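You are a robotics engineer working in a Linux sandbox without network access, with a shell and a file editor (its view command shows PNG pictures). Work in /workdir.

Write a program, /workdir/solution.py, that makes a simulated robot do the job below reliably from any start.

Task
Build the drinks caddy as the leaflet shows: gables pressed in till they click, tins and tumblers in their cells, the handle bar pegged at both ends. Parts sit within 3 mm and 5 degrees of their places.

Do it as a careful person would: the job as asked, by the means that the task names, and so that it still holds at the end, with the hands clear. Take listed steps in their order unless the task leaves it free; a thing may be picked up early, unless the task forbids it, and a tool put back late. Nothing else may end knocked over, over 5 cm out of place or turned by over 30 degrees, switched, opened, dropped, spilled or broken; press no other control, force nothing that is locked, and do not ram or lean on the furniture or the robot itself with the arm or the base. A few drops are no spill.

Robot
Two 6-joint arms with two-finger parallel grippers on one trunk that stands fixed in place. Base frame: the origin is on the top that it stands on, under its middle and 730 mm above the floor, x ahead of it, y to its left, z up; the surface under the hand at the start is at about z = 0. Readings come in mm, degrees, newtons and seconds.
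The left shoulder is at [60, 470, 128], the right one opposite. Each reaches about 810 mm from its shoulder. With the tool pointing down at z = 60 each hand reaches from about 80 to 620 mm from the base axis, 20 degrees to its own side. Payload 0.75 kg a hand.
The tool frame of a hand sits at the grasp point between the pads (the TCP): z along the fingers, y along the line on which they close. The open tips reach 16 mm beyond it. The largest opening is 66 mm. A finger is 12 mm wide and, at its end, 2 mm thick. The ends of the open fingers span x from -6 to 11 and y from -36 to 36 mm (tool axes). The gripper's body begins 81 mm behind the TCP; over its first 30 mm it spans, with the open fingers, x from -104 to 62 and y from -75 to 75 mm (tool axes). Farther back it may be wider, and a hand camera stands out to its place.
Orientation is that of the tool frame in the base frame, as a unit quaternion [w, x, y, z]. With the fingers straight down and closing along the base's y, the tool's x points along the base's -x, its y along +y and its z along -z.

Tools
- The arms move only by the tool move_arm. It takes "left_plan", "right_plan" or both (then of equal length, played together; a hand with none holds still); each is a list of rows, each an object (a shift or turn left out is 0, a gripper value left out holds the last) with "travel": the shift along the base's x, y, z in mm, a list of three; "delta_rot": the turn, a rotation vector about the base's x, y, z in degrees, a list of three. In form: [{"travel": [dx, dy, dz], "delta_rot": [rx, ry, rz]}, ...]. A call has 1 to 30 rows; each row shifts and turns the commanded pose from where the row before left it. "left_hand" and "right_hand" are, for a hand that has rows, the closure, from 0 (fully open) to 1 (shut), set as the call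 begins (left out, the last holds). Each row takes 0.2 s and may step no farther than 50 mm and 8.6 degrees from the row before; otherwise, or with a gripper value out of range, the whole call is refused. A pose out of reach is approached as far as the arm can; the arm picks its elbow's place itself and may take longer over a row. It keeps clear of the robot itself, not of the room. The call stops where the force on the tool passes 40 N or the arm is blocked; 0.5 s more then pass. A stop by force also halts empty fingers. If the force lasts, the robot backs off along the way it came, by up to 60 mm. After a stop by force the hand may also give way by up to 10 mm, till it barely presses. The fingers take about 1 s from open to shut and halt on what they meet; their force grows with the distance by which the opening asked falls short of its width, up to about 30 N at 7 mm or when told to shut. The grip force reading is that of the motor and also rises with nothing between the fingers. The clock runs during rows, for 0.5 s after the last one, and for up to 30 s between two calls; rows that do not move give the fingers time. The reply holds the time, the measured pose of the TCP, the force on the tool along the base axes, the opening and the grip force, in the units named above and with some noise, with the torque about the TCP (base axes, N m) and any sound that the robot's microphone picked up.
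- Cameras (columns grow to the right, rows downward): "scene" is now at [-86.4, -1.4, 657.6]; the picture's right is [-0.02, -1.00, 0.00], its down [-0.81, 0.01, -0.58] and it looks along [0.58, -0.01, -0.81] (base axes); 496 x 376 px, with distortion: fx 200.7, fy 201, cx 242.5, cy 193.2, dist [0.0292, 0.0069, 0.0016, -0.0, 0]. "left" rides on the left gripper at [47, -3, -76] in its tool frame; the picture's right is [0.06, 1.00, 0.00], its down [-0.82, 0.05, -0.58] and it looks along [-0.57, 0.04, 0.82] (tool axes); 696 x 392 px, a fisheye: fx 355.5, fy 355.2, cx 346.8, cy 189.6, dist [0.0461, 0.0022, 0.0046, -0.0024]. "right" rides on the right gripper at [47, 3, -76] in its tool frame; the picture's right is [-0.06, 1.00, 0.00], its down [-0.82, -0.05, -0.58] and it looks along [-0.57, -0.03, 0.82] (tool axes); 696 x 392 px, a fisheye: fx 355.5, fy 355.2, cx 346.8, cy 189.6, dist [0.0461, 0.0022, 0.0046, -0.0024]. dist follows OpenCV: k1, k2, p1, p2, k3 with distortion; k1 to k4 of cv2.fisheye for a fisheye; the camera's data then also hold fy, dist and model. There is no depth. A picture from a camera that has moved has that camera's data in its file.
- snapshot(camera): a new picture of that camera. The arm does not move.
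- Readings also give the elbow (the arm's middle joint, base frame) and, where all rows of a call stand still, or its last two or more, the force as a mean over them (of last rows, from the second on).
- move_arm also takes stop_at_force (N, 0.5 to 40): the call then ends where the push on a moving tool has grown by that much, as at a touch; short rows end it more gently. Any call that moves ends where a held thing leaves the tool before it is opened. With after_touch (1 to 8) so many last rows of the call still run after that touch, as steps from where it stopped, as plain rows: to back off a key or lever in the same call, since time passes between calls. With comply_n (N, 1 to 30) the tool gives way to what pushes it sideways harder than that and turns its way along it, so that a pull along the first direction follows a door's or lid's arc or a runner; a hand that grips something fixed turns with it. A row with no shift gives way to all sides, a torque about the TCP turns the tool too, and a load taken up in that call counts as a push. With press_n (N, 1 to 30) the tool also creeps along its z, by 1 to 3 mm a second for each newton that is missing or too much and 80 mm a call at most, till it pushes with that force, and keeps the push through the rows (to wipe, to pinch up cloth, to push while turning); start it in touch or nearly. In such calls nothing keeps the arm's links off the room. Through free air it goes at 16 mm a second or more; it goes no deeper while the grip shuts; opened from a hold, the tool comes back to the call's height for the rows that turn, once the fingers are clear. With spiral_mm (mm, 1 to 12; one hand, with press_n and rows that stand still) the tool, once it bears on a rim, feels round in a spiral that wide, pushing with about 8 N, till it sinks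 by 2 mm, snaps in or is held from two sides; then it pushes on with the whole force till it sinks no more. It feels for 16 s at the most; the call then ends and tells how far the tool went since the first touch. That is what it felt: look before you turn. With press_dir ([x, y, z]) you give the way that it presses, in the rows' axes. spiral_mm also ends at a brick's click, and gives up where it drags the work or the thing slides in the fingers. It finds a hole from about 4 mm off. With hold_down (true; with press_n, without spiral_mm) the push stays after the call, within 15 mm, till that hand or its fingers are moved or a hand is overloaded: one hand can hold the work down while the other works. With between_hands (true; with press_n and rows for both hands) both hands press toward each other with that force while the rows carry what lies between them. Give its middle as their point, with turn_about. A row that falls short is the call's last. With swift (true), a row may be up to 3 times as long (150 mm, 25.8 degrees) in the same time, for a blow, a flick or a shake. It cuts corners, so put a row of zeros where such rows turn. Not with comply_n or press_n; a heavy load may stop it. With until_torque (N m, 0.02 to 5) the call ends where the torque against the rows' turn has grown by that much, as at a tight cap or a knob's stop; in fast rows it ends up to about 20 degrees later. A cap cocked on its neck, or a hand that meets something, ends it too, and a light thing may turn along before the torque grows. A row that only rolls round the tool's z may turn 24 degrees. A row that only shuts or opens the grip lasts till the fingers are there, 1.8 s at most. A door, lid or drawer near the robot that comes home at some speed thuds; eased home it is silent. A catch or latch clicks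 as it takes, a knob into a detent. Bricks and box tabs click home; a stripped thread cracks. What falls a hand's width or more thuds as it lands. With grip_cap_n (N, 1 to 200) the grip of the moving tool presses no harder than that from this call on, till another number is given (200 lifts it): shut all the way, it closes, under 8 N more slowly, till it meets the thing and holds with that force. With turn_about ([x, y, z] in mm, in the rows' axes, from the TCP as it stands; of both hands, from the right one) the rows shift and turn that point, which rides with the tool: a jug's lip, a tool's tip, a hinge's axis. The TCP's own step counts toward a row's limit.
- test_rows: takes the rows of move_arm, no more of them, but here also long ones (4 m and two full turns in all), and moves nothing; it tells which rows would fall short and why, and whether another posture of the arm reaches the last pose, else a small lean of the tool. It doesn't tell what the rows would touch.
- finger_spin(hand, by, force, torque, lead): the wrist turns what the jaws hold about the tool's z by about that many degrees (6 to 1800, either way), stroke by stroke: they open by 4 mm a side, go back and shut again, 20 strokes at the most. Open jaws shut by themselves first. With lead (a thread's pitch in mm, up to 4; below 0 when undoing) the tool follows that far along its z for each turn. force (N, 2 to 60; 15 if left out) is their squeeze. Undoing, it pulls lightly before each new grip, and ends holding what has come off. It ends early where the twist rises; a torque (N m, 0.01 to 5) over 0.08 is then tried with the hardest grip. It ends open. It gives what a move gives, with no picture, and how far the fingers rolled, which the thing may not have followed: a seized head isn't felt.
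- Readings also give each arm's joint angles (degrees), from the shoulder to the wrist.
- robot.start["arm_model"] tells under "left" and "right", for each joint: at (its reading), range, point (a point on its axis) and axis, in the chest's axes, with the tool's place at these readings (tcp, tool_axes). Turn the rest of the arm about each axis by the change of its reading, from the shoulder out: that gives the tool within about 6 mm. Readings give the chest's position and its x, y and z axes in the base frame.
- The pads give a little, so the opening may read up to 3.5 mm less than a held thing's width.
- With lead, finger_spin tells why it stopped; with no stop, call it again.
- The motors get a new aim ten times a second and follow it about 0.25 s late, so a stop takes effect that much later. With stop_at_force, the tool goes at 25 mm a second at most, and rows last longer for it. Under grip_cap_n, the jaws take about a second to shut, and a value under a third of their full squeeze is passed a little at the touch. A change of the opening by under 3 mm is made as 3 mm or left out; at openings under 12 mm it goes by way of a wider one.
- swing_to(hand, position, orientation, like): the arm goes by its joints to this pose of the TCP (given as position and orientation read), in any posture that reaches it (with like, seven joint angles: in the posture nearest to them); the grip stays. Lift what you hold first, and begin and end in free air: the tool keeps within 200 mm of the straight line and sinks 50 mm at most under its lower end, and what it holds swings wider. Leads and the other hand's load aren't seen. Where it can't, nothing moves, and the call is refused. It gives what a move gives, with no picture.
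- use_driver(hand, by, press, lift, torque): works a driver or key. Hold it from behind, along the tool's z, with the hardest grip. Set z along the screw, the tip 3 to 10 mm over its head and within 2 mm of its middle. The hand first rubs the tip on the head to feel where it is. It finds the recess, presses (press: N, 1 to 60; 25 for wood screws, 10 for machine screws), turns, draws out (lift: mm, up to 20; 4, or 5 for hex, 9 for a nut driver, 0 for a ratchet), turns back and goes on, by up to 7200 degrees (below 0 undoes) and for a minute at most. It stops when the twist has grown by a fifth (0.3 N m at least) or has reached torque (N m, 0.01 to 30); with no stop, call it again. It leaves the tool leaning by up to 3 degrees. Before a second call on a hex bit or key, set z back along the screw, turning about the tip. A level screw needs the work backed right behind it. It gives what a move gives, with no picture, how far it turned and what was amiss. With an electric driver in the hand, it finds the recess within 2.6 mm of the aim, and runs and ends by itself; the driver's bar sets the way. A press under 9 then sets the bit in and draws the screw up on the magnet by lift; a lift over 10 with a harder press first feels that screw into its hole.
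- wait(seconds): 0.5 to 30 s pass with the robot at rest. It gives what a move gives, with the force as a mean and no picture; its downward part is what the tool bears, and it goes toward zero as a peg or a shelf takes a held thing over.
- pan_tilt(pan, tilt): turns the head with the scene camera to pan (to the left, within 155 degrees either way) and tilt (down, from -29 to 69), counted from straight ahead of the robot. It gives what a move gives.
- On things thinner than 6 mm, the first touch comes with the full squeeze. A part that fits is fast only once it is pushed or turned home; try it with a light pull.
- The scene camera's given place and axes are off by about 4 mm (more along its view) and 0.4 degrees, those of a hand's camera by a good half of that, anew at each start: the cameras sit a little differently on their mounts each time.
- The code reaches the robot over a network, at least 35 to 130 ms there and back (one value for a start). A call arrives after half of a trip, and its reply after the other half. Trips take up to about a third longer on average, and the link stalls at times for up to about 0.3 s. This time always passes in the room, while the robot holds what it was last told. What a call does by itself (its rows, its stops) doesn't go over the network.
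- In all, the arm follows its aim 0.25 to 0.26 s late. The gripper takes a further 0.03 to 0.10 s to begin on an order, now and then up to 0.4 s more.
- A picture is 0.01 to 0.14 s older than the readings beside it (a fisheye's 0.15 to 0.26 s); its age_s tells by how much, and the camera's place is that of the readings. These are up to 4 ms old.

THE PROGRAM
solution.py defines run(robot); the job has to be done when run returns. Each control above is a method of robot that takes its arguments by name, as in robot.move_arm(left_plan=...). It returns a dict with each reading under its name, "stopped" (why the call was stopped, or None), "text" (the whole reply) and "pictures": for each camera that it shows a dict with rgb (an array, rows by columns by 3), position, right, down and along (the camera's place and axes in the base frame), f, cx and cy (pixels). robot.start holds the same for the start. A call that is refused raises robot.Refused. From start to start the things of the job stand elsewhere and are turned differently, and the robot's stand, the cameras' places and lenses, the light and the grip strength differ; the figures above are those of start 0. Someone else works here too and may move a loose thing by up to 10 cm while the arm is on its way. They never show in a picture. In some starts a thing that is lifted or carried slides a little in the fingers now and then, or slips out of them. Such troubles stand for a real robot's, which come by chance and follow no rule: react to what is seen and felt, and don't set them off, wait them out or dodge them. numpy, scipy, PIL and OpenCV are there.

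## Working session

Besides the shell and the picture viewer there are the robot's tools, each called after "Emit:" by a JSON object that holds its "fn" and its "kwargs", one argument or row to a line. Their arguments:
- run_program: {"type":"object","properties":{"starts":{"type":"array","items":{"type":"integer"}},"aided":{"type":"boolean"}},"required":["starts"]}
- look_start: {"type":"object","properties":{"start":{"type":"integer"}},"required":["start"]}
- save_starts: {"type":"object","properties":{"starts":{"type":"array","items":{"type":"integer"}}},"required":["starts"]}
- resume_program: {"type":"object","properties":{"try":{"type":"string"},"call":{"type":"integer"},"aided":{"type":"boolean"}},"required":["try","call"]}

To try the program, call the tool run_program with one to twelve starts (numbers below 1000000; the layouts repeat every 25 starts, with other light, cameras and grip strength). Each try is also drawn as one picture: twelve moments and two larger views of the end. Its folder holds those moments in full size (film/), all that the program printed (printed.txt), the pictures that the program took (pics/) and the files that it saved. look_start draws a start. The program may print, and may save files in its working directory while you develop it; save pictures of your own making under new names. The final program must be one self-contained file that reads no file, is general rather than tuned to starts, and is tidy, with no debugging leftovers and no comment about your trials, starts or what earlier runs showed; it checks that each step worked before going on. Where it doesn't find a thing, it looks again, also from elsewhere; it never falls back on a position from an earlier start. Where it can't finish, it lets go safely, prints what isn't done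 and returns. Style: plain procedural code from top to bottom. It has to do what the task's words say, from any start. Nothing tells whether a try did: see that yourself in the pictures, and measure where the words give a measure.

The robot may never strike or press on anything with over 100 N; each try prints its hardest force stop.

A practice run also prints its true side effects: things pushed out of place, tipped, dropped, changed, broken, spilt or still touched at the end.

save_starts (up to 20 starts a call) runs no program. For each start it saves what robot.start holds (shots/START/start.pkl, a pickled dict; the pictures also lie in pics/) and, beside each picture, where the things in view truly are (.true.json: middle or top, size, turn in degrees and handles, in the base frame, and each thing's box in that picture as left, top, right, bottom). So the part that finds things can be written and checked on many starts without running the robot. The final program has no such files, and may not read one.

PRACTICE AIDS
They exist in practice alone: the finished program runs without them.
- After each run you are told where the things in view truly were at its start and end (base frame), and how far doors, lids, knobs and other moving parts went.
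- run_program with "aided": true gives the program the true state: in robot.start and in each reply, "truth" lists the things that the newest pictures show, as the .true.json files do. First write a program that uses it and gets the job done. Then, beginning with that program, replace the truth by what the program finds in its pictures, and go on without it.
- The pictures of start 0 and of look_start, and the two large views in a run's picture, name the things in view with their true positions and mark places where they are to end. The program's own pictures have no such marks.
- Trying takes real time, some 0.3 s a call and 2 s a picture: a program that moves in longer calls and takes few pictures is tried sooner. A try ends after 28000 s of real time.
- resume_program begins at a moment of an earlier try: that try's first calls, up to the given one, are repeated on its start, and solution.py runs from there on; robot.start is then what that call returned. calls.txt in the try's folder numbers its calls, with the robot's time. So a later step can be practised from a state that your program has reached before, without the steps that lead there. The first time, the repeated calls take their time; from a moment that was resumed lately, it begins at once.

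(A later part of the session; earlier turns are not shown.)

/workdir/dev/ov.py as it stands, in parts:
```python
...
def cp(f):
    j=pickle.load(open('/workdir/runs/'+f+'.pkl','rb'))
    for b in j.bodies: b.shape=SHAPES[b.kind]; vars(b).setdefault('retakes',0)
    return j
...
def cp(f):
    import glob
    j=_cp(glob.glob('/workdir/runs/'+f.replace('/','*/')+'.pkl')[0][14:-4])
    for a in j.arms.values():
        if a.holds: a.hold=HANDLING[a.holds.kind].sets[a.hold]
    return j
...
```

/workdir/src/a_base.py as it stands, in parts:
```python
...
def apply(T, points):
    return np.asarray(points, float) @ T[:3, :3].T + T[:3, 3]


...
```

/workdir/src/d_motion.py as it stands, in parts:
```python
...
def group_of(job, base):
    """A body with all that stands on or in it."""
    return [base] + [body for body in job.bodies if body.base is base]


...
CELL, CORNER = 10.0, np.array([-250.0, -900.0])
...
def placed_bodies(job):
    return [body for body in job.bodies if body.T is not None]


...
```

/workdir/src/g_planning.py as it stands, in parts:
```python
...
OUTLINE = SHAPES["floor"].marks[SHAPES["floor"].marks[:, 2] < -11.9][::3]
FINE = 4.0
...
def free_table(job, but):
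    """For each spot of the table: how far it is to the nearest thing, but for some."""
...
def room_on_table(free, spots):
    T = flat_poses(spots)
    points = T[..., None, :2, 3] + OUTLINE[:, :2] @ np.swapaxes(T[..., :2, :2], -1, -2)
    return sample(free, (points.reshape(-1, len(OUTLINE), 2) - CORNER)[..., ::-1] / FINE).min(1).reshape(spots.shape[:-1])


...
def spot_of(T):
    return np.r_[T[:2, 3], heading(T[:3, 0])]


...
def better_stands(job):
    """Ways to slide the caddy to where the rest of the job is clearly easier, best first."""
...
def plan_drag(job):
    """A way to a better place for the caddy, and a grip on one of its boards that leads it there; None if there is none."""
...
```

```bash
cd /workdir; ./lf 054_start191 0 2000 160 ' at |bear|let go|got|after|release|held moved|seats|fit .*(measure_hold|shows_in)' | sed -n '1,4p;/==== gable/,/==== side rail/p' | head -110
```

```text
12 fit 1 head_sight fl:94 all:94 err 0.1 firm 0.00
14 fit 2 sight_fingertips fi:43 fi:45 all:45 err 1.3 firm 0.00
14 fit 3 sight_floor fl:84 all:84 err 1.1 firm 0.00
16 fit 4 sight_fingertips fi:42 fi:44 all:44 err 0.4 firm 0.00
132 ==== gable
132 plan ('left', 11) 0.0s
134 fit 44 confirm pl:47 ga:85 ga:76 all:67 err 0.5 firm 0.51
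136 fit 45 confirm pl:37 ga:53 ga:80 all:58 err 0.9 firm 0.36
136 grasp gable left 6 [251.3 325.1 20.5] lean 0 tool [-0. -0. -1.]
142 DROP gable [250. 326. 57.]
144 not dropped
147 fit 46 check_caddy fl:16 di:12 di:9 all:15 err 2.0 firm 0.06
147 TROUBLE gable the caddy is not where it was ['set_in', 'arrive', 'check_caddy']
158 ==== gable
160 fit 47 check_caddy fl:83 di:82 di:68 all:83 err 4.1 firm 0.78
163 fit 48 confirm fl:74 di:74 di:64 all:72 err 3.3 firm 0.51
163 TROUBLE gable the floor is not where it was ['set_in', 'arrive', 'confirm']
163 ==== gable
163 handover from left to set 2 0 cost 41 meeting -0 [ 337. -112. 134.]
170 fit 49 measure_offer ga:5 all:5 err 0.9 firm 0.00
170 TROUBLE gable the gable does not show in the fingers ['get_ready', 'hand_over', 'hand_over']
176 ==== gable
176 move_caddy [182. 43. -24.] [182. 43. -24.]
176 plan ('left', 15) 0.1s
179 fit 50 confirm pl:3 ga:0 all:2 err 1.1 firm 0.00
179 fit 51 confirm pl:37 ga:77 all:63 err 4.0 firm 0.51
179 TROUBLE gable the gable is not where it was ['pick_up', 'take', 'take', 'seize']
179 ==== gable
179 plan ('left', 14) 0.1s
181 fit 52 confirm pl:37 ga:59 all:50 err 1.7 firm 0.40
183 fit 53 confirm pl:25 ga:85 all:43 err 0.9 firm 0.21
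183 fit 54 confirm pl:25 ga:84 all:42 err 1.0 firm 0.21
183 grasp gable left 6 [314.7 245.4 21.3] lean 7 tool [ 0.28 -0.01 -0.96]
191 fit 55 check_caddy fl:47 di:57 di:61 all:55 err 3.1 firm 0.34
194 fit 56 confirm fl:92 di:78 di:60 all:81 err 4.8 firm 0.70
194 TROUBLE gable the floor is not where it was ['set_in', 'arrive', 'confirm']
194 ==== gable
197 fit 57 check_caddy fl:81 di:73 di:65 all:78 err 0.3 firm 0.76
200 fit 58 confirm fl:96 di:67 di:68 all:84 err 0.4 firm 0.70
200 fit 59 check_swing ga:36 all:36 err 0.2 firm 0.04
214 KEY heard snap
218 fit 62 confirm all:84 err 0.6 firm 0.70
218 ==== gable
218 move_caddy [206. 29. -27.] [206. 29. -27.]
218 plan ('left', 11) 0.0s
220 fit 63 confirm ga:9 all:9 err 2.1 firm 0.02
220 TROUBLE gable the gable is gone from its place ['pick_up', 'take', 'take', 'seize']
224 patch [270. 175. 92.] gable (([375., 127., 39.]), ([-0.96, 0.28, -0.01]))
224 truth [([297.0, -17.0, 80.0], 153.0, 0)] found [310. 146. 39.]
224 ==== gable
224 plan ('left', 204) 0.5s
227 fit 64 confirm ga:86 all:86 err 1.6 firm 0.83
229 fit 65 confirm ga:86 all:86 err 1.1 firm 0.77
229 grasp gable left 6 [374.7 127.3 39.9] lean 90 tool [ 0.27 -0.89 -0.38]
235 handover from left to set 2 0 cost 41 meeting -0 [ 389. -100. 171.]
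240 fit 66 measure_offer ga:66 all:66 err 0.8 firm 0.48
243 fit 67 measure_offer ga:79 all:79 err 0.8 firm 0.70
244 grasp gable right 6 [ 387.3 -104.3 167.8] lean 118 tool [0.04 1. 0.04]
251 handover from right to set 0 0 cost 46 meeting -1 [361. -71. 140.]
253 TROUBLE gable the left arm finds no free way ['get_ready', 'hand_over', 'hand_over', 'travel']
258 ==== gable
258 plan ('right', 70) 0.2s
261 fit 68 confirm ga:0 all:0 err 0.2 firm -0.00
261 TROUBLE gable the gable is gone from its place ['pick_up', 'take', 'take', 'seize']
265 patch [ 384. -265. 87.] gable (([ 403., -347., 3.]), ([-0.24, 0.97, 0. ]))
265 truth [([297.0, -18.0, 80.0], 153.0, 0)] found [ 387. -281. 3.]
265 ==== gable
265 plan ('right', 216) 1.2s
268 fit 69 confirm ga:90 all:90 err 1.0 firm 0.87
270 fit 70 confirm ga:89 all:89 err 0.7 firm 0.83
270 grasp gable right 42 [ 403. -347.2 2.7] lean 90 tool [-0.01 0.01 -1. ]
276 handover from right to set 2 0 cost 49 meeting 1 [452. 6. 148.]
281 fit 71 measure_offer ga:77 all:77 err 0.6 firm 0.49
284 fit 72 measure_offer ga:77 all:77 err 3.4 firm 0.46
285 grasp gable left 6 [452.2 4.5 144.3] lean 68 tool [-0.16 -0.98 -0.08]
292 handover from left to set 2 25 cost 82 meeting 2 [366. -22. 193.]
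298 fit 73 measure_offer ga:73 all:73 err 1.0 firm 0.59
301 fit 74 measure_offer ga:56 all:56 err 0.4 firm 0.15
302 grasp gable right 6 [364.5 -24.6 188.4] lean 152 tool [ 0.11 0.52 -0.85]
309 handover from right to set 0 0 cost 52 meeting 2 [330. -36. 193.]
316 fit 75 measure_offer ga:59 all:59 err 0.6 firm 0.25
319 fit 76 measure_offer ga:61 all:61 err 0.5 firm 0.01
320 grasp gable left 6 [329.2 -36.2 189.4] lean 83 tool [-0.54 -0.84 -0.12]
330 fit 77 check_caddy all:76 err 0.5 firm 0.68
333 fit 78 confirm all:75 err 0.9 firm 0.69
333 fit 79 check_swing ga:63 all:63 err 0.4 firm 0.11
347 KEY heard snap
351 fit 82 confirm all:74 err 0.9 firm 0.23
351 ==== middle rail
351 plan ('right', 41) 0.2s
353 fit 83 confirm ra:39 mi:80 si:85 si:71 all:64 err 1.2 firm 0.58
355 fit 84 confirm ra:46 mi:85 si:64 si:80 all:66 err 1.9 firm 0.51
355 grasp middle rail right 6 [ 203.1 -174.8 8.7] lean 1 tool [ 0.06 0.25 -0.97]
364 fit 85 check_caddy all:79 err 0.4 firm 0.70
367 fit 86 confirm all:74 err 1.2 firm 0.64
367 fit 87 check_swing mi:54 all:54 err 0.7 firm 0.00
385 fit 92 confirm all:74 err 0.7 firm 0.48
385 ==== side rail
```

```bash
cd /workdir && cat src/g_planning.py
```

```text
# ---------------------------------------------------------------- choosing holds
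#
# A grip is the tool's pose in a part's frame. Of each kind's sets of grips, the first is the one with
# which it is set in; the others serve to pick it up where it lies awkwardly, and to hand it over.

PAD = np.array([2.5, 0.0, 10.0])
TILTS = (0, 15, -15, 30, -30, 45, -45)
ALL_ROUND = range(-150, 181, 30)
ACROSS_Z = (rx(90), rx(90) @ rz(180))
ACROSS_X = (rx(90) @ rz(90), rx(90) @ rz(-90))


def grip_set(width, opening, spots, tilts, frames=(np.eye(3),)):
    """Grips that close along a frame's y and lean about it, with the middle of the pads on one of the spots."""
    choices = list(itertools.product(np.array(spots, float), tilts, frames))
    return Record(width=width, opening=opening,
                  grips=np.array([pose(spot, frame @ ry(tilt) @ DOWN) @ pose(-PAD) for spot, tilt, frame in choices]),
                  costs=np.array([0.3 * min(60, abs(tilt - tilts[0])) + 0.4 * norm(np.abs(spot) - np.abs(spots[0]))
                                  for spot, tilt, _ in choices]))


def handling(way, gates, slack, hover, step, *sets, skew=0, retreat=45):
    """The way out of a kind's seat; how far out it passes narrow openings, and how far off it may be there;
    how far before the first it is measured; the turns that leave it the same; its sets of grips;
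    the turn with which it is brought there; and how far the fingers draw back from it."""
    return Record(way=np.array(way, float), gates=gates, slack=slack, hover=hover, sets=sets, round=step < 180,
                  turns=np.array([pose(R=rz(angle)) for angle in range(0, 360, step)]), retreat=retreat,
                  arrival=pose((gates[0] + hover) * np.array(way), rz(skew)))


def face_spots(xs, zs):
    return [(side * x, 0, z) for z in zs for x in xs for side in ((1, -1) if x else (1,))]


def board_handling(gate, slack, hover, spots, edge_spots, skew=0):
    return handling(UP, [gate], slack, hover, 180, grip_set(6, 24, spots, TILTS),
                    grip_set(50, 64, [(x, -5, 25) for x in edge_spots], (0, 20, -20), ACROSS_Z),
                    grip_set(6, 24, face_spots((14, 50), (17, 33)), ALL_ROUND), skew=skew)


def can_handling(height):
    return handling(UP, [50], 2.5, 45, 15, grip_set(53, 66, face_spots([0], (height - 16, height - 9)), TILTS + (60, -60)),
                    grip_set(50, 66, face_spots([0], (18, 44, 70)), ALL_ROUND))


HANDLING = {
    "divider": board_handling(11, 1.0, 20, face_spots((14, 30, 45), (22, 33)), (13, -13)),
    "gable": handling(UP, [11], 1.0, 20, 180, grip_set(6, 24, face_spots([0], [90]), TILTS),
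                      grip_set(42, 60, [(0, -5, 128)], (0, 20, -20), ACROSS_X),
                      grip_set(6, 24, face_spots((0, 20), (20, 60, 100)) + face_spots([52], [25]), ALL_ROUND), retreat=75),
    "middle rail": board_handling(25, 1.5, 45, face_spots((0, 12, 52), [33]), (0, 55, -55), skew=33),
    "side rail": board_handling(25, 1.5, 45, face_spots((0, 12, 55), [33]) + [(0, 0, 44)], (0, 60, -60)),
    "orange tin": can_handling(88), "lemon tin": can_handling(88), "berry tin": can_handling(88),
    "tumbler": can_handling(84),
    "bar": handling([-1, 0, 0], [228, 30], 1.6, 20, 180, grip_set(16, 36, [(-115, 0, 3)], (-35, -25, -45)),
                    grip_set(16, 36, face_spots((0, 60), [2]), TILTS), grip_set(16, 36, [(0, -2, 0)], TILTS, ACROSS_Z)),
    "peg": handling(UP, [26], 0.9, 20, 15, grip_set(16, 28, face_spots([0], (17, 20, 13)), TILTS + (60, -60, 90, -90)),
                    grip_set(52, 64, [(0, -2, 0), (0, -3.5, 0), (2.5, -2, 0), (-2.5, -2, 0)], TILTS[:5], ACROSS_Z),
                    grip_set(6, 16, face_spots([0], [-13]), ALL_ROUND)),
}
SEATS = {
    "divider": [pose([x, 0, 0], rz(90)) for x in (-33, 33)],
    "gable": [pose([x, 0, 0], rz(90)) for x in (-99, 99)],
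    "middle rail": [pose()],
    "side rail": [pose([0, y, 0]) for y in (-66, 66)],
    "orange tin": [pose([-66, 33, 0])], "lemon tin": [pose([0, 33, 0])], "berry tin": [pose([66, 33, 0])],
    "tumbler": [pose([x, -33, 0]) for x in (-66, 0, 66)],
    "bar": [pose([0, 0, HOLE_HEIGHT])],
    "peg": [pose([x, 0, HOLE_HEIGHT + 8]) for x in (-HOLE_SPOT, HOLE_SPOT)],
}
PLATES, RAILS = ("divider", "gable"), ("middle rail", "side rail")
CANS = ("orange tin", "lemon tin", "berry tin", "tumbler")
LEAST_ROOM, DEEPEST_GRAZE = 1.0, 1.5
HANDOVER_COST = 40.0
PALM_CORNERS = np.array([[0, -77, -70], [0, 77, -70], [64, 0, -80], [-106, 0, -82], [-106, 0, -138], [0, 0, -200], [0, 0, 0]])


def pick_poses(part, grips):
    """For each grip and turn: the tool's poses before the grasp, at it, and after the lift."""
    T = part.T @ HANDLING[part.kind].turns @ grips[:, None]
    return np.stack([T @ pose(-50 * UP), T, pose(45 * UP) @ T], 2)


def place_poses(kind, seat, grips):
    """For each grip and turn: the tool's poses from before the entry to the seat, and after letting go."""
    rules = HANDLING[kind]
    shorts = np.linspace(rules.gates[0] + rules.hover, 0, 2 + rules.gates[0] // 70)
    poses = [seat @ rules.turns @ T @ grips[:, None] for T in [rules.arrival] + [pose(short * rules.way) for short in shorts]]
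    return np.stack(poses + [poses[-1] @ pose(-rules.retreat * UP)], 2)


def reach_costs(job, arm, poses):
    """The postures for rows of poses, and for each row a cost that grows near the joints' limits.

    It is infinite where the arm cannot get there, or would plainly meet the room or the head's post."""
    paths = postures(arm, poses)
    spare = spare_of(paths).min(-1)
    swing, raised = np.radians(paths[..., 0]), np.radians(paths[..., 1])
    bend = SHOULDER[arm.hand][:2] + ELBOW[2] * np.sin(raised)[..., None] * np.stack([np.cos(swing), np.sin(swing)], -1)
    palm = poses[..., None, :3, 3] + PALM_CORNERS @ np.swapaxes(poses[..., :3, :3], -1, -2)
    free = (bend @ WALL_WAYS.T < job.walls - BEND_RADIUS - 4).all(-1)
    free &= (((palm[..., 0] > 60) | (np.abs(palm[..., 1]) > 60)) & (above_ground(job, palm) > 5)).all(-1)
    smooth = np.abs(np.diff(paths, axis=-2)).max((-1, -2), initial=0) < 45
    return paths, np.where((spare > 3) & smooth & free.all(-1), 150 / np.maximum(spare - 1, 1), np.inf)


def best_row(job, arm, poses, points, bodies, more=0):
    """The cost and the number of the row of poses that is easiest to reach and leaves most room."""
    paths, costs = reach_costs(job, arm, poses)
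    costs, best = costs + more, (np.inf, 0)
    for row in np.argsort(costs):
        if costs[row] >= best[0]:
            break
        room = clearance(job, arm, paths[row], points, bodies, 10)
        if room > -DEEPEST_GRAZE:
            best = min(best, (costs[row] + 60 / max(room, LEAST_ROOM) - 6 + 30 * max(0, LEAST_ROOM - room), row))
    return best


def fits_round(part, grip, opening):
    return depth_in(part.shape, apply(grip, hand_points(opening))).min() > LEAST_ROOM


def pick_choice(job, arm, part, hold, number, ignored=()):
    """How an arm would pick a part up with one of a set's grips, and at what cost."""
    grip, cost, row = hold.grips[number], np.inf, 0
    if fits_round(part, grip, hold.opening):
        cost, row = best_row(job, arm, pick_poses(part, grip[None])[0], hand_points(hold.opening),
                             fixed_obstacles(job, [part, *ignored]))
    cost += 25 * sum(plan.part is part and plan.arm is arm and (plan.grip == grip).all() for plan in job.failed_picks)
    return Record(cost=cost + hold.costs[number], part=part, arm=arm, hold=hold, grip=grip, turn=HANDLING[part.kind].turns[row])


def place_choice(job, arm, part, seat, grip):
    """What it costs to set a part in with a grip, and how it is best turned in its seat."""
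    rules, seat, bodies = HANDLING[part.kind], job.floor.T @ seat, fixed_obstacles(job, [part])
    poses, hole = place_poses(part.kind, seat, grip[None])[0], seat[:3, 3] + UP
    to_camera = unit((poses[:, -2] @ arm.camera)[:, :3, 3] - hole)
    blind = part.kind == "peg" and (cast(bodies, hole, to_camera)[0] < 80) | (to_camera[:, 2] > 0.91)
    cost, row = best_row(job, arm, poses, hand_points(rules.sets[0].width + 4), bodies, 15 * blind)
    return Record(cost=cost, turn=rules.turns[row])


def cheapest(bounds, evaluate):
    """The cheapest of some choices, from lower bounds of their costs and a function for the whole; None if none will do."""
    best = Record(cost=np.inf)
    for bound, *choice in sorted(bounds, key=lambda item: item[0]):
        if bound >= best.cost:
            break
        best = min(best, evaluate(*choice), key=lambda found: found.cost)
    return best if best.cost < np.inf else None


def with_cost(choice, more):
    return Record(**dict(vars(choice), cost=choice.cost + more))


def plan_direct(job, part, seat):
    """The best way for one arm to pick a part up and set it into a seat."""
    hold = HANDLING[part.kind].sets[0]
    picks, places = pick_poses(part, hold.grips), place_poses(part.kind, job.floor.T @ seat, hold.grips)

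    def evaluate(arm, number):
        pick = pick_choice(job, arm, part, hold, number)
        return with_cost(pick, place_choice(job, arm, part, seat, pick.grip).cost if pick.cost < np.inf else 0)

    return cheapest([(cost, arm, number) for arm in job.arms.values() for number, cost in enumerate(
        hold.costs + reach_costs(job, arm, picks)[1].min(1) + reach_costs(job, arm, places)[1].min(1))], evaluate)


def placing_costs(job, arm, part, seat):
    """For each set of grips: what it costs an arm to set a part into a seat with each of them."""
    first, *others = HANDLING[part.kind].sets
    return [np.array([place_choice(job, arm, part, seat, grip).cost for grip in first.grips])] + [
        hold.costs + np.inf for hold in others]


def room_beside(giver, points, grips):
    """How far points on a hand that takes a part over with some grips stay from the hand that holds it and lets go."""
    bodies = gripper_bodies(giver.grip, giver.hold.width)
    bodies += [body for back in (0, 15, 30) for body in gripper_bodies(giver.grip @ pose(-back * UP), giver.hold.width + 6)[:2]]
    points = (points @ np.swapaxes(grips[..., :3, :3], -1, -2) + grips[..., None, :3, 3]).reshape(-1, 3)
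    depths = np.min([depth_in(body.shape, apply(inverse(body.T), points)) for body in bodies], axis=0)
    return depths.reshape(grips.shape[:-2] + (-1,)).min(-1)


@functools.cache
def offering_poses(hand):
    """Random poses of the tool, well above the table, that an arm reaches with ease."""
    random = np.random.default_rng(4)
    T = np.tile(np.eye(4), (40000, 1, 1))
    T[:, :3, :3] = Rotation.from_quat(random.normal(size=(len(T), 4))).as_matrix()
    T[:, :3, 3] = random.uniform([200, -200, 130], [500, 260, 330], (len(T), 3))
    return T[(spare_of(solve_joints(hand, T)) > 8) & (T[:, 2, 2] < 0.3)]


def plan_meeting(job, part, giver, taker):
    """The pose of a part at which two arms are at ease and clear of all things while it changes hands, and its cost."""
    T = offering_poses(giver.arm.hand) @ inverse(giver.grip)
    T = T[spare_of(postures(taker.arm, T @ taker.turn @ taker.grip)) > 5]
    (giving, costs), (taking, more) = (reach_costs(job, arm, np.stack([T @ grip, T @ grip @ pose(-back * UP)], 1))
                                       for arm, grip, back in ((giver.arm, giver.grip, 90), (taker.arm, taker.turn @ taker.grip, 50)))
    over_caddy = (np.abs((inverse(job.floor.T) @ T)[:, :2, 3]) < [140, 105]).all(1)
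    costs = costs + more + 0.05 * T[:, 2, 3] + 8 * over_caddy + 0.02 * np.abs(giving[:, 0] - giver.arm.q).max(1) - 20
    bodies, held = fixed_obstacles(job, [part]), hand_points(giver.hold.width, part, giver.grip)

    def evaluate(row):
        room = clearance(job, giver.arm, giving[row], held, bodies, 24)
        if room > 8:
            links = arm_bodies(giver.arm, giving[row, 0])[3:]
            room = min(room, clearance(job, taker.arm, taking[row], hand_points(FULL_OPENING), bodies + links, 24))
        return Record(cost=costs[row] + 480 / min(room, 24) - 20 if room > 8 else np.inf, T=T[row])

    rows = np.argsort(costs)
    return cheapest([(costs[row], row) for row in np.r_[rows[:30], rows[30:400:4]]], evaluate)


def takeovers(job, part, giver):
    """The holds with which the other arm may be able to take a part over, with the least that they cost."""
    rules, arm = HANDLING[part.kind], job.arms[OTHER[giver.arm.hand]]
    turns = rules.turns[::1 + rules.round]
    for family, hold in enumerate(rules.sets):
        grips = turns @ hold.grips[:, None]
        costs = giver.cost + HANDOVER_COST + hold.costs[:, None] + 8 * (1 + grips[..., :3, 2] @ giver.grip[:3, 2])
        shut = hand_points(hold.width)
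        points = np.vstack([hand_points(hold.opening)[::11], shut[shut[:, 2] > 5]])
        for number, row in np.argwhere(room_beside(giver, points, grips) > 2.5):
            yield Record(cost=costs[number, row], arm=arm, hold=hold, family=family, number=number,
                         grip=hold.grips[number], turn=turns[row], giver=giver)


def check_takeover(job, part, taker):
    """A hold that is taken over, with its whole cost and the meeting for it."""
    grip, points = taker.turn @ taker.grip, hand_points(taker.hold.opening)
    points = np.vstack([points, points - 20 * UP, points - 40 * UP, hand_points(taker.hold.width)])
    room = min(12, room_beside(taker.giver, points, grip)) if fits_round(part, grip, taker.hold.opening) else 0
    taker.meeting = plan_meeting(job, part, taker.giver, taker) if room > 2.5 else None
    return with_cost(taker, 60 / room - 5 + taker.meeting.cost if taker.meeting else np.inf)


def first_holds(job, part):
    """The holds with which a part may be picked up, with the least that they cost."""
    for arm, (family, hold) in itertools.product(job.arms.values(), enumerate(HANDLING[part.kind].sets)):
        for number, cost in enumerate(hold.costs + reach_costs(job, arm, pick_poses(part, hold.grips))[1].min(1)):
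            yield Record(cost=cost, arm=arm, hold=hold, family=family, number=number, giver=None)


def plan_holds(job, part, seat, present=None):
    """A cheap chain of holds that leads a part to a seat, from where it lies or from the present hold; None if there is none.

    Each hold waits with a guess at the whole cost, and is checked only when it is the most promising."""
    placing = {hand: placing_costs(job, arm, part, seat) for hand, arm in job.arms.items()}
    best = {hand: (HANDLING[part.kind].sets[0].costs + placing[hand][0]).min() for hand in HANDS}
    passing = {hand: min(1.4 * HANDOVER_COST + best[OTHER[hand]], 2.8 * HANDOVER_COST + best[hand]) for hand in HANDS}
    queue, reached, order, checks = [], set(), itertools.count(), 0

    def push(stage, step, more):
        if step.cost + more < np.inf:
            heapq.heappush(queue, (step.cost + more, next(order), stage, step))

    def push_guesses(steps):
        for step in steps:
            step.place = placing[step.arm.hand][step.family][step.number]
            push("guessed", step, 12 + min(step.place, passing[step.arm.hand]))

    if present:
        push("checked", present, 0)
    else:
        push_guesses(first_holds(job, part))
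    while queue and checks < 1500:
        _, _, stage, step = heapq.heappop(queue)
        key = step.arm.hand, step.family, step.number
        if stage == "placed":
            chain = [with_cost(step, step.place)]
            while chain[0].giver:
                chain.insert(0, chain[0].giver)
            return chain
        if key in reached:
            continue
        if stage == "guessed":
            checks += 1
            vars(step).update(vars(check_takeover(job, part, step) if step.giver else
                                   pick_choice(job, step.arm, part, step.hold, step.number)))
            push("checked", step, min(step.place, passing[step.arm.hand]))
        else:
            reached.add(key)
            push("placed", step, step.place)
            push_guesses(takeovers(job, part, step))
    return None


def plan_transfer(job, part, seat):
    """The best arm, grip and turn for picking up a part that is to go into a seat; None if there is none."""
    plan = plan_direct(job, part, seat)
    if plan is None or plan.cost > HANDOVER_COST + 30:
        chain = plan_holds(job, part, seat)
        plan = with_cost(chain[0], chain[-1].cost - chain[0].cost) if chain else plan
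    if plan:
        plan.seat = seat
    return plan


# ---------------------------------------------------------------- choosing where the caddy stands

OUTLINE = SHAPES["floor"].marks[SHAPES["floor"].marks[:, 2] < -11.9][::3]
FINE = 4.0


def flat_poses(spots):
    """Poses of the caddy from rows of x, y and heading."""
    T = np.tile(pose(12 * UP), spots.shape[:-1] + (1, 1))
    T[..., :2, 3] = spots[..., :2]
    T[..., :3, :3] = Rotation.from_rotvec(spots.reshape(-1, 3)[:, 2:] * UP, degrees=True).as_matrix().reshape(T[..., :3, :3].shape)
    return T


def free_table(job, but):
    """For each spot of the table: how far it is to the nearest thing, but for some."""
    taken = cv2.resize(np.uint8(job.heights > 0), None, fx=CELL / FINE, fy=CELL / FINE, interpolation=cv2.INTER_NEAREST)
    outlines = [apply(body.T, body.shape.corners) for body in fixed_obstacles(job, but)]
    for corners in outlines + [round_piece((100, 0)) + shoulder for shoulder in SHOULDER.values()]:
        cv2.fillConvexPoly(taken, cv2.convexHull(np.int32(((corners[:, :2] - CORNER) / FINE).round()[:, ::-1])), 1)
    spots = np.moveaxis(np.indices(taken.shape), 0, -1) * FINE + CORNER
    taken |= (spots[..., 0] < 0) | (spots @ WALL_WAYS.T > job.walls).any(-1)
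    return np.float32(ndimage.distance_transform_edt(1 - taken) * FINE)


def room_on_table(free, spots):
    T = flat_poses(spots)
    points = T[..., None, :2, 3] + OUTLINE[:, :2] @ np.swapaxes(T[..., :2, :2], -1, -2)
    return sample(free, (points.reshape(-1, len(OUTLINE), 2) - CORNER)[..., ::-1] / FINE).min(1).reshape(spots.shape[:-1])


def stand_picks(job, part):
    """For each arm: the cost of picking a part up with each of its first grips, once the parts before it are gone."""
    kinds, hold = list(SEATS), HANDLING[part.kind].sets[0]
    gone = [body for body in job.bodies if body.kind in kinds[:kinds.index(part.kind) + 1] or body is job.floor]
    return [np.array([pick_choice(job, arm, part, hold, number, gone).cost for number in range(len(hold.grips))])
            for arm in job.arms.values()]


def stand_places(job, kind, seat, stands):
    """For each arm, pose of the caddy and first grip: roughly what it costs to set a part into a seat."""
    rules, kinds = HANDLING[kind], list(SEATS)
    rows = place_poses(kind, seat, rules.sets[0].grips)[:, ::1 + 2 * rules.round]
    built = [new_body(other, T) for other in kinds[:kinds.index(kind) + 1] for T in SEATS[other] if norm(gap(T, seat)[:3]) > 1]
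    points = hand_points(rules.sets[0].width + 4)
    costs = np.full((2, len(stands), len(rows)), np.inf)
    for number, row in itertools.product(range(len(rows)), range(rows.shape[1])):
        balls = np.vstack([apply(T, points) for T in rows[number, row]])
        if room_for(NOWHERE, balls, np.zeros(len(balls)), built, 2 * LEAST_ROOM) > LEAST_ROOM:
            for arm, arm_costs in zip(job.arms.values(), costs):
                found = reach_costs(job, arm, stands[:, None] @ rows[number, row, :-1])[1]
                arm_costs[:, number] = np.minimum(arm_costs[:, number], found)
    return costs


def parts_of(job, *kinds):
    return [body for body in job.bodies if body.kind in kinds]


def open_seats(job, kind):
    return [seat for seat in job.seats[kind]
            if not any(body.done and body.kind == kind and norm(gap(body.seat, seat)[:3]) < 20 for body in job.bodies)]


def next_kind(job):
    return next((kind for kind in SEATS if open_seats(job, kind)), None)


def loose_parts(job, kind):
    return [body for body in placed_bodies(job) if body.kind == kind and not body.done]


def work_costs(job, kind, stands):
    """For each pose of the caddy: how hard it would be to put in the loose parts of a kind."""
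    parts, seats, hold = loose_parts(job, kind), open_seats(job, kind), HANDLING[kind].sets[0]
    if not seats:
        return np.zeros(len(stands))
    places = [stand_places(job, kind, seat, stands) for seat in seats]
    costs = np.array([[np.minimum(HANDOVER_COST + 25 + (place + hold.costs).min((0, 2)), 250) for place in places]] * len(seats))
    for i, part in enumerate(parts):
        picks = np.array(stand_picks(job, part))
        costs[i] = np.minimum(costs[i], [(place + picks[:, None]).min((0, 2)) for place in places])
    return np.min([sum(costs[i, j] ** 2 for i, j in enumerate(order)) for order in itertools.permutations(range(len(seats)))], axis=0)


def lies_on_caddy(job, part):
    return (np.abs(apply(inverse(job.floor.T) @ part.T, part.shape.marks)[:, :2]) < [122, 88]).all(1).any()


def next_transfer(job, kind):
    """The plan for the part of a kind that is best put in next; None if there is none."""
    parts, seats = loose_parts(job, kind), open_seats(job, kind)
    for part in parts:
        if (seat := entered_seat(job, part)) is not None and (plan := plan_transfer(job, part, seat)):
            return plan
    plans = [[plan_transfer(job, part, seat) for seat in seats] for part in parts]
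    orders = [[plans[i][j] for i, j in enumerate(order)] for order in itertools.permutations(range(len(seats)), len(parts))]
    best = min(orders, key=lambda order: sum(plan.cost if plan else 200 for plan in order), default=[])
    if kind == "peg" and len(seats) > 1:
        outer = np.sign(parts_of(job, "bar")[0].seat[0, 3])
        best = [plan for row in ([best] + plans) for plan in row if plan and plan.seat[0, 3] * outer >= 0][:1]
    return min(filter(None, best), key=lambda plan: (not lies_on_caddy(job, plan.part), plan.cost), default=None)


def spot_of(T):
    return np.r_[T[:2, 3], heading(T[:3, 0])]


def drag_route(free, start, goal, spots):
    """The places on the roomiest way, with one bend, along which the caddy can slide to a goal; None if there is none."""
    bends = np.vstack([(start + goal) / 2, spots[np.random.default_rng(3).permutation(len(spots))[:300]]])
    bends[:, 2] = bends[0, 2] + wrap(bends[:, 2] - bends[0, 2], 180)
    shares = np.linspace(0, 1, 9)[1:, None]
    ways = np.concatenate([start + (bends[:, None] - start) * shares, bends[:, None] + (goal - bends[:, None]) * shares], 1)
    room = room_on_table(free, ways).min(1)
    length = (np.linalg.norm((bends - start) * [1, 1, 2], axis=1) + np.linalg.norm((goal - bends) * [1, 1, 2], axis=1))
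    best = np.argmax(np.minimum(room, 20) - length / 25 - 100 * (room < min(10, room_on_table(free, start[None])[0] - 1)))
    return ways[best] if room[best] >= min(10, room_on_table(free, start[None])[0] - 1) else None


def better_stands(job):
    """Ways to slide the caddy to where the rest of the job is clearly easier, best first."""
    free, here = free_table(job, group_of(job, job.floor)), spot_of(job.floor.T)
    spots = np.array(list(itertools.product(range(190, 360, 20), range(-60, 260, 20), range(-90, 90, 10))), float)
    spots = np.vstack([here, spots[room_on_table(free, spots) > 16]])
    spots[:, 2] = here[2] + wrap(spots[:, 2] - here[2], 180)
    halves = (0,) if any(body.done and body.kind in CANS for body in job.bodies) else (0, 180)
    costs = np.min([sum(work_costs(job, kind, flat_poses(spots + [0, 0, half])) for kind in CANS) for half in halves], axis=0)
    costs += sum(work_costs(job, kind, flat_poses(spots)) for kind in SEATS if kind not in CANS)
    costs[1:] += 500 * len(group_of(job, job.floor)[1:]) + 3 * np.linalg.norm((spots[1:] - here) * [1, 1, 2], axis=1)
    for number in np.argsort(costs)[:40]:
        if number == 0:
            return
        way = drag_route(free, here, spots[number], spots)
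        if way is not None:
            yield way


def drag_rows(job, arm, way, hold):
    """Joint angles, a row apart, that slide the caddy along a way, with the tool at that pose in the caddy's frame."""
    stops = [job.floor.T] + [shifted(T, (job.floor.T[2, 3] - T[2, 3] - 2) * UP) for T in flat_poses(way[[7, 15]])]
    return [q for A, B in zip(stops, stops[1:]) for q in line(arm, A @ hold, B @ hold, 8)]


def plan_sweep(job, peg):
    """An arm, and its poses in the rack's frame, to push a peg out of the trough beside the pegs' block.

    None if the peg does not lie in there, or cannot be pushed out."""
    rack, rows, more = job.racks[1], [], []
    if rack.T is None or peg.T is None:
        return None
    corners, free = apply(inverse(rack.T) @ peg.T, peg.shape.corners), free_table(job, [rack, peg])
    if (np.abs(corners.mean(0) - [0, 23, 16]) > [95, 16, 10]).any():
        return None
    for way, tilt, flip in itertools.product((1, -1), (0, 15, -15, 30, -30), (0, 180)):
        stops = np.linspace((way * corners[:, 0]).min() - 22, 92, 5)
        row = [pose([way * x, 23, 22], rx(8) @ ry(tilt) @ rz(flip) @ DOWN) @ pose(-PAD) for x in stops]
        rows.append([pose(50 * UP) @ row[0], *row, pose(50 * UP) @ row[-1]])
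        landing = apply(rack.T, [[way * x, 23, 0] for x in (110, 135, 160)])[:, :2]
        room = sample(free, (landing - CORNER)[:, ::-1] / FINE).min()
        more.append(0.3 * abs(tilt) - 0.1 * stops[0] + 2 * max(0, 60 - room) if room > 15 else np.inf)

    def evaluate(arm):
        cost, row = best_row(job, arm, rack.T @ np.array(rows), hand_points(0), fixed_obstacles(job, [peg]), np.array(more))
        return Record(cost=cost, arm=arm, poses=rows[row])

    return cheapest([(-np.inf, arm) for arm in job.arms.values()], evaluate)


def plan_drag(job):
    """A way to a better place for the caddy, and a grip on one of its boards that leads it there; None if there is none."""
    group, picks = group_of(job, job.floor), None
    bodies, points = fixed_obstacles(job, group + [arm.holds for arm in job.arms.values()]), hand_points(6)
    for way in better_stands(job):
        picks = picks or sorted((pick_choice(job, arm, board, HANDLING[board.kind].sets[0], number)
                                 for board in group if board.kind in PLATES
                                 for arm in job.arms.values() if not arm.holds
                                 for number in range(len(HANDLING[board.kind].sets[0].grips))),
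                                key=lambda pick: pick.cost + 0.4 * norm((pick.part.seat @ pick.turn @ pick.grip)[:3, 3]))
        for pick in [pick for pick in picks if pick.cost < 2 * HANDOVER_COST][:40]:
            with contextlib.suppress(NoWay):
                path = drag_rows(job, pick.arm, way, pick.part.seat @ pick.turn @ pick.grip)
                if spare_of(np.array(path)).min() > 4 and clearance(job, pick.arm, path[::2], points, bodies) > 5:
                    return Record(**vars(pick), way=way)
    return None
```

```bash
cd /workdir && ./lf 054_start191 0 2000 150 'xxxx' | grep -E "move_caddy|plan None|====|walls" | sed -n '1,3p;12,60p' | cut -c1-120 | awk '!s[$2$3$4$5$6]++'; ls runs/054_start191/cp_* | sed 's/.*cp_//;s/.pkl//' | sort -n | tr '\n' ' '; cat > /tmp/t8.py <<'E'
import sys,time; sys.path.insert(0,'/workdir/dev')
import ov; from ov import *
np.set_printoptions(precision=0,suppress=True,linewidth=170)
for c in sys.argv[1:]:
    job=cp(c); job.failed_picks=[]
    print(c,spot_of(job.floor.T),[(b.kind[:5],b.T[:2,3]) for b in placed_bodies(job) if b.base is None and b is not job.floor], 'lost',[b.kind for b in job.bodies if b.T is None])
    free, here = free_table(job, group_of(job, job.floor)), spot_of(job.floor.T)
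    print('room here',room_on_table(free,here[None]))
    n=0
    for way in better_stands(job):
        n+=1
        if n<4: print(way[7],way[15])
    print(n,'ways',plan_drag(job) is not None)
    v=np.uint8(np.minimum(free*4,255))[::-1,::-1]; im=cv2.cvtColor(v,cv2.COLOR_GRAY2BGR)
    for p in apply(job.floor.T,OUTLINE): u=(p[:2]-CORNER)/FINE; cv2.circle(im,(int(v.shape[1]-1-u[1]),int(v.shape[0]-1-u[0])),1,(0,0,255))
    cv2.imwrite('v/t8.png',cv2.resize(im[30:230,60:380],None,fx=2,fy=2))
E
n=$(ls runs/054_start191/cp_* | sed 's/.*cp_//;s/.pkl//' | sort -n | tail -2 | head -1); python /tmp/t8.py 054_start191/cp_351 054_start191/cp_$n
```

```text
54 walls [750. 690. 900.] [('floor', ([228., 74., 12.])), ('plate ', ([252., 303., 0.])), ('rail r', ([ 202., -168., -2.
54 ==== divider
218 ==== gable
218 move_caddy [206. 29. -27.] [206. 29. -27.]
351 ==== middle rail
385 ==== side rail
462 ==== orange tin
499 ==== lemon tin
536 ==== berry tin
622 ==== tumbler
812 ==== bar
817 plan None 0.0s
821 move_caddy [206. 30. -27.] [206. 30. -27.]
861 move_caddy [205. 30. -27.] [205. 30. -27.]
54 87 132 147 163 170 179 194 218 220 253 261 351 385 420 425 427 462 499 536 548 600 622 659 698 724 746 788 812 817 825 833 841 849 857 865 873 881 054_start191/cp_351 [206.  29. -27.] [('plate', array([285., 186.])), ('rail ', array([ 202., -168.])), ('bar', array([421., 117.])), ('orang', array([486., 420.])), ('lemon', array([405., 301.])), ('berry', array([361., 582.])), ('tumbl', array([ 464., -107.])), ('tumbl', array([ 485., -224.])), ('tumbl', array([ 564., -303.])), ('peg', array([ 268., -173.])), ('peg', array([ 242., -227.]))] lost []
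room here [0.]
0 ways False
054_start191/cp_873 [206.  30. -27.] [('plate', array([285., 186.])), ('rail ', array([ 202., -179.])), ('peg', array([ 268., -173.])), ('peg', array([ 242., -227.]))] lost ['bar']
room here [0.]
0 ways False
```

```bash
cd /workdir && ./lf 054_start189 180 2000 160 ' at |bear|let go|got|after|release|held moved|seats|fit .*(measure_hold|shows_in|measure_offer)' | head -70
```

```text
183 fit 54 confirm all:77 err 0.8 firm 0.45
183 ==== gable
183 plan ('left', 19) 0.0s
185 fit 55 confirm pl:48 ga:82 all:64 err 0.8 firm 0.53
187 fit 56 confirm pl:40 ga:79 all:48 err 1.0 firm 0.31
187 fit 57 confirm pl:39 ga:78 all:47 err 0.4 firm 0.30
187 grasp gable left 6 [264.6 380.2 21.3] lean 0 tool [-0. 0. -1.]
193 DROP gable [265. 381. 57.]
195 not dropped
199 fit 58 check_caddy all:72 err 0.4 firm 0.59
202 fit 59 confirm all:80 err 0.9 firm 0.72
202 fit 60 check_swing ga:59 all:59 err 2.4 firm 0.02
205 TROUBLE gable the gable has slid in the fingers ['set_in', 'arrive']
205 ==== gable
207 fit 62 check_caddy all:71 err 0.4 firm 0.61
209 fit 63 confirm all:81 err 0.9 firm 0.75
209 fit 64 check_swing ga:81 all:81 err 2.1 firm 0.03
239 patch [169. -34. 81.] gable (([224., 169., 11.]), ([ 0., -0., 1.]))
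239 truth [([221.0, 167.0, 80.0], -101.0, 0)] found [224. 169. 79.]
239 ==== gable
239 plan ('left', 115) 0.6s
240 KEY heard thud
240 TEXT heard: thud
241 fit 68 confirm ga:72 all:72 err 0.4 firm 0.65
243 fit 69 confirm ga:67 all:67 err 0.2 firm 0.54
243 grasp gable left 42 [223.5 168.5 11.5] lean 0 tool [-0.17 -0.92 -0.34]
249 handover from left to set 2 0 cost 48 meeting 2 [335. -70. 210.]
250 STOP stopped in row 17 (left hand): the held thing left the tool; the commanded pose is now the measured one
250 TROUBLE gable the gable slipped out of the fingers ['get_ready', 'hand_over', 'hand_over', 'reach']
255 patch [323. 155. 203.] gable (([261., 223., 11.]), ([ 0., -0., 1.]))
255 truth [([260.0, 221.0, 80.0], -106.0, 0)] found [261. 223. 79.]
255 ==== gable
255 plan ('left', 19) 0.0s
257 fit 70 confirm ga:79 all:79 err 0.1 firm 0.72
259 fit 71 confirm ga:82 all:82 err 0.3 firm 0.45
259 grasp gable left 6 [261.8 223.2 11.1] lean 0 tool [-0. 0. -1.]
267 fit 72 check_caddy all:7 err 1.6 firm 0.01
267 TROUBLE gable the caddy is not where it was ['set_in', 'arrive', 'check_caddy']
283 TROUBLE gable the caddy is not to be seen find
299 TROUBLE gable the caddy is not to be seen find
315 TROUBLE gable the caddy is not to be seen find
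331 ==== gable
331 move_caddy [241. 85. 80.] [241. 85. 80.]
331 plan ('left', 16) 0.0s
333 fit 73 confirm ga:73 all:73 err 4.9 firm 0.50
333 TROUBLE gable the gable is not where it was ['pick_up', 'take', 'take', 'seize']
333 ==== gable
333 plan ('left', 15) 0.0s
335 fit 74 confirm ga:79 all:79 err 0.4 firm 0.64
337 fit 75 confirm ga:54 all:54 err 0.2 firm 0.37
337 grasp gable left 6 [259.5 182. 11.3] lean 0 tool [ 0.25 -0.04 -0.97]
345 fit 76 check_caddy all:0 err 0.4 firm 0.00
345 TROUBLE gable the caddy is not where it was ['set_in', 'arrive', 'check_caddy']
345 Traceback (most recent call last):
351 cpu 144.576651359
```

View /workdir/runs/054_start189/film.png

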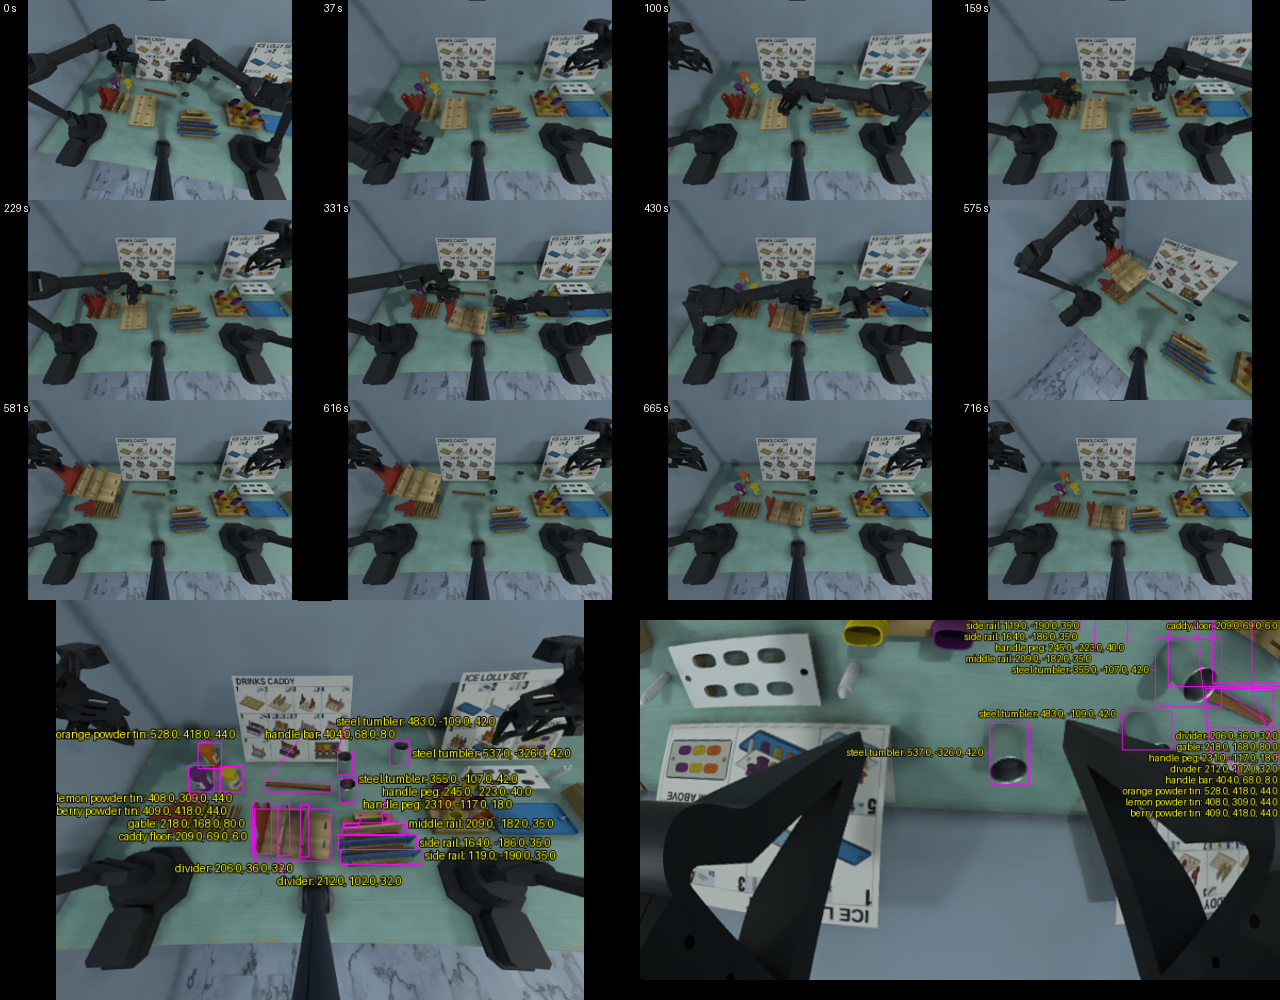

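```bash
cd /workdir && ./lf 054_start189 209 240 170 'xxxx' | head -60
```

```text
209 fit 63 confirm all:81 err 0.9 firm 0.75
209 fit 64 check_swing ga:81 all:81 err 2.1 firm 0.03
212 fit 65 measure_hold ga:78 all:82 err 3.4 firm 0.53
212 held moved [-1.4 -0.1 5.7 -2.4 0.2 -0.2] floor [-0.4 0.1 0.9] TRUE divider [180.0, 28.0, 32.0] tilt 0 believed [172.3 -34.7 91.3]
213 at 27 [-0.6 0.4 21.8 0.6 0.2 -0.2] [ 3.5 -17.5 3.4]
214 at 19 [ 0.1 -0.2 18.7 0.1 0.1 -0.1] [ 3.5 -18.4 3.7]
216 fit 66 measure_hold ga:81 all:83 err 0.9 firm 0.57
216 held moved [ 0.1 -0.1 0.4 -0.3 0.1 -0.4] floor [0.2 0.1 0.1] TRUE divider [180.0, 28.0, 32.0] tilt 0 believed [169.9 -35.9 98.1]
217 at 15.5 [-0.5 0.2 16.3 -0.1 -0.2 0.2] [ 3.5 -16.8 3.3]
218 at 13 [-0.9 1.6 8.1 0.4 0.3 -0.1] [-1.8 6.7 -1.6]
219 at 16 [ 0. 0.8 15.2 0.2 0.2 -0.1] [-0.4 3.1 -6.5]
220 at 13 [-0.8 0.6 14.9 0.2 0.2 -0.1] [ 4.7 -18.4 3.9]
221 at 16 [-1.1 -0.5 17.6 -0.3 0.1 0.1] [ 4.6 -17.4 4. ]
222 at 13 [-0.8 0.7 12.3 0. 0. -0.3] [-1.5 2.2 1.7]
223 at 5 [ 1.4 -3.5 11.1 -0.8 -0.2 -0.2] [ 2.6 -11.5 18.2]
224 at 19 [ 0.8 -0.8 18.7 -0.2 -0.1 0.1] [-3. 15.4 -6.3]
226 fit 67 measure_hold ga:81 all:85 err 0.9 firm 0.57
226 held moved [ 0.4 -0. 0.2 -0.3 -0.2 -0. ] floor [-0.4 0.1 -0.2] TRUE divider [180.0, 28.0, 32.0] tilt 0 believed [170. -36.2 98.2]
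227 at 15.5 [ 0.2 -0.3 12.8 0. 0. 0.1] [ 3.6 -12.6 3.3]
228 at 13 [-0.3 -0.1 12.3 0. 0.1 0.1] [ 4. -18.1 3.1]
229 at 5 [-0.1 -0.5 6.4 -0.1 -0. 0.1] [ 4.3 -15.8 2.8]
230 at -1.5 [-0.1 -0.2 1.7 -0.3 -0.1 0.1] [ 1.2 -1.2 1.1]
231 bear [-0. -0. -5.] [-0. -0.1 1.4 -0.6 -0.3 -0. ] [ 1.3 -3.2 4.3]
232 bear [ -0. -0. -10.] [-0.2 0.8 1.3 -0.4 -0.3 0. ] [-0.9 1.3 6.2]
233 bear [ -0. -0. -15.] [-0.5 1.5 1.3 -0.3 -0.1 0.1] [ 0.1 -1.7 14. ]
234 TROUBLE gable the gable slipped out of the fingers ['set_in', 'bring_home', 'press_down', 'bear_on']
239 patch [169. -34. 81.] gable (([224., 169., 11.]), ([ 0., -0., 1.]))
239 truth [([221.0, 167.0, 80.0], -101.0, 0)] found [224. 169. 79.]
239 ==== gable
239 plan ('left', 115) 0.6s
240 KEY heard thud
240 TEXT heard: thud
```

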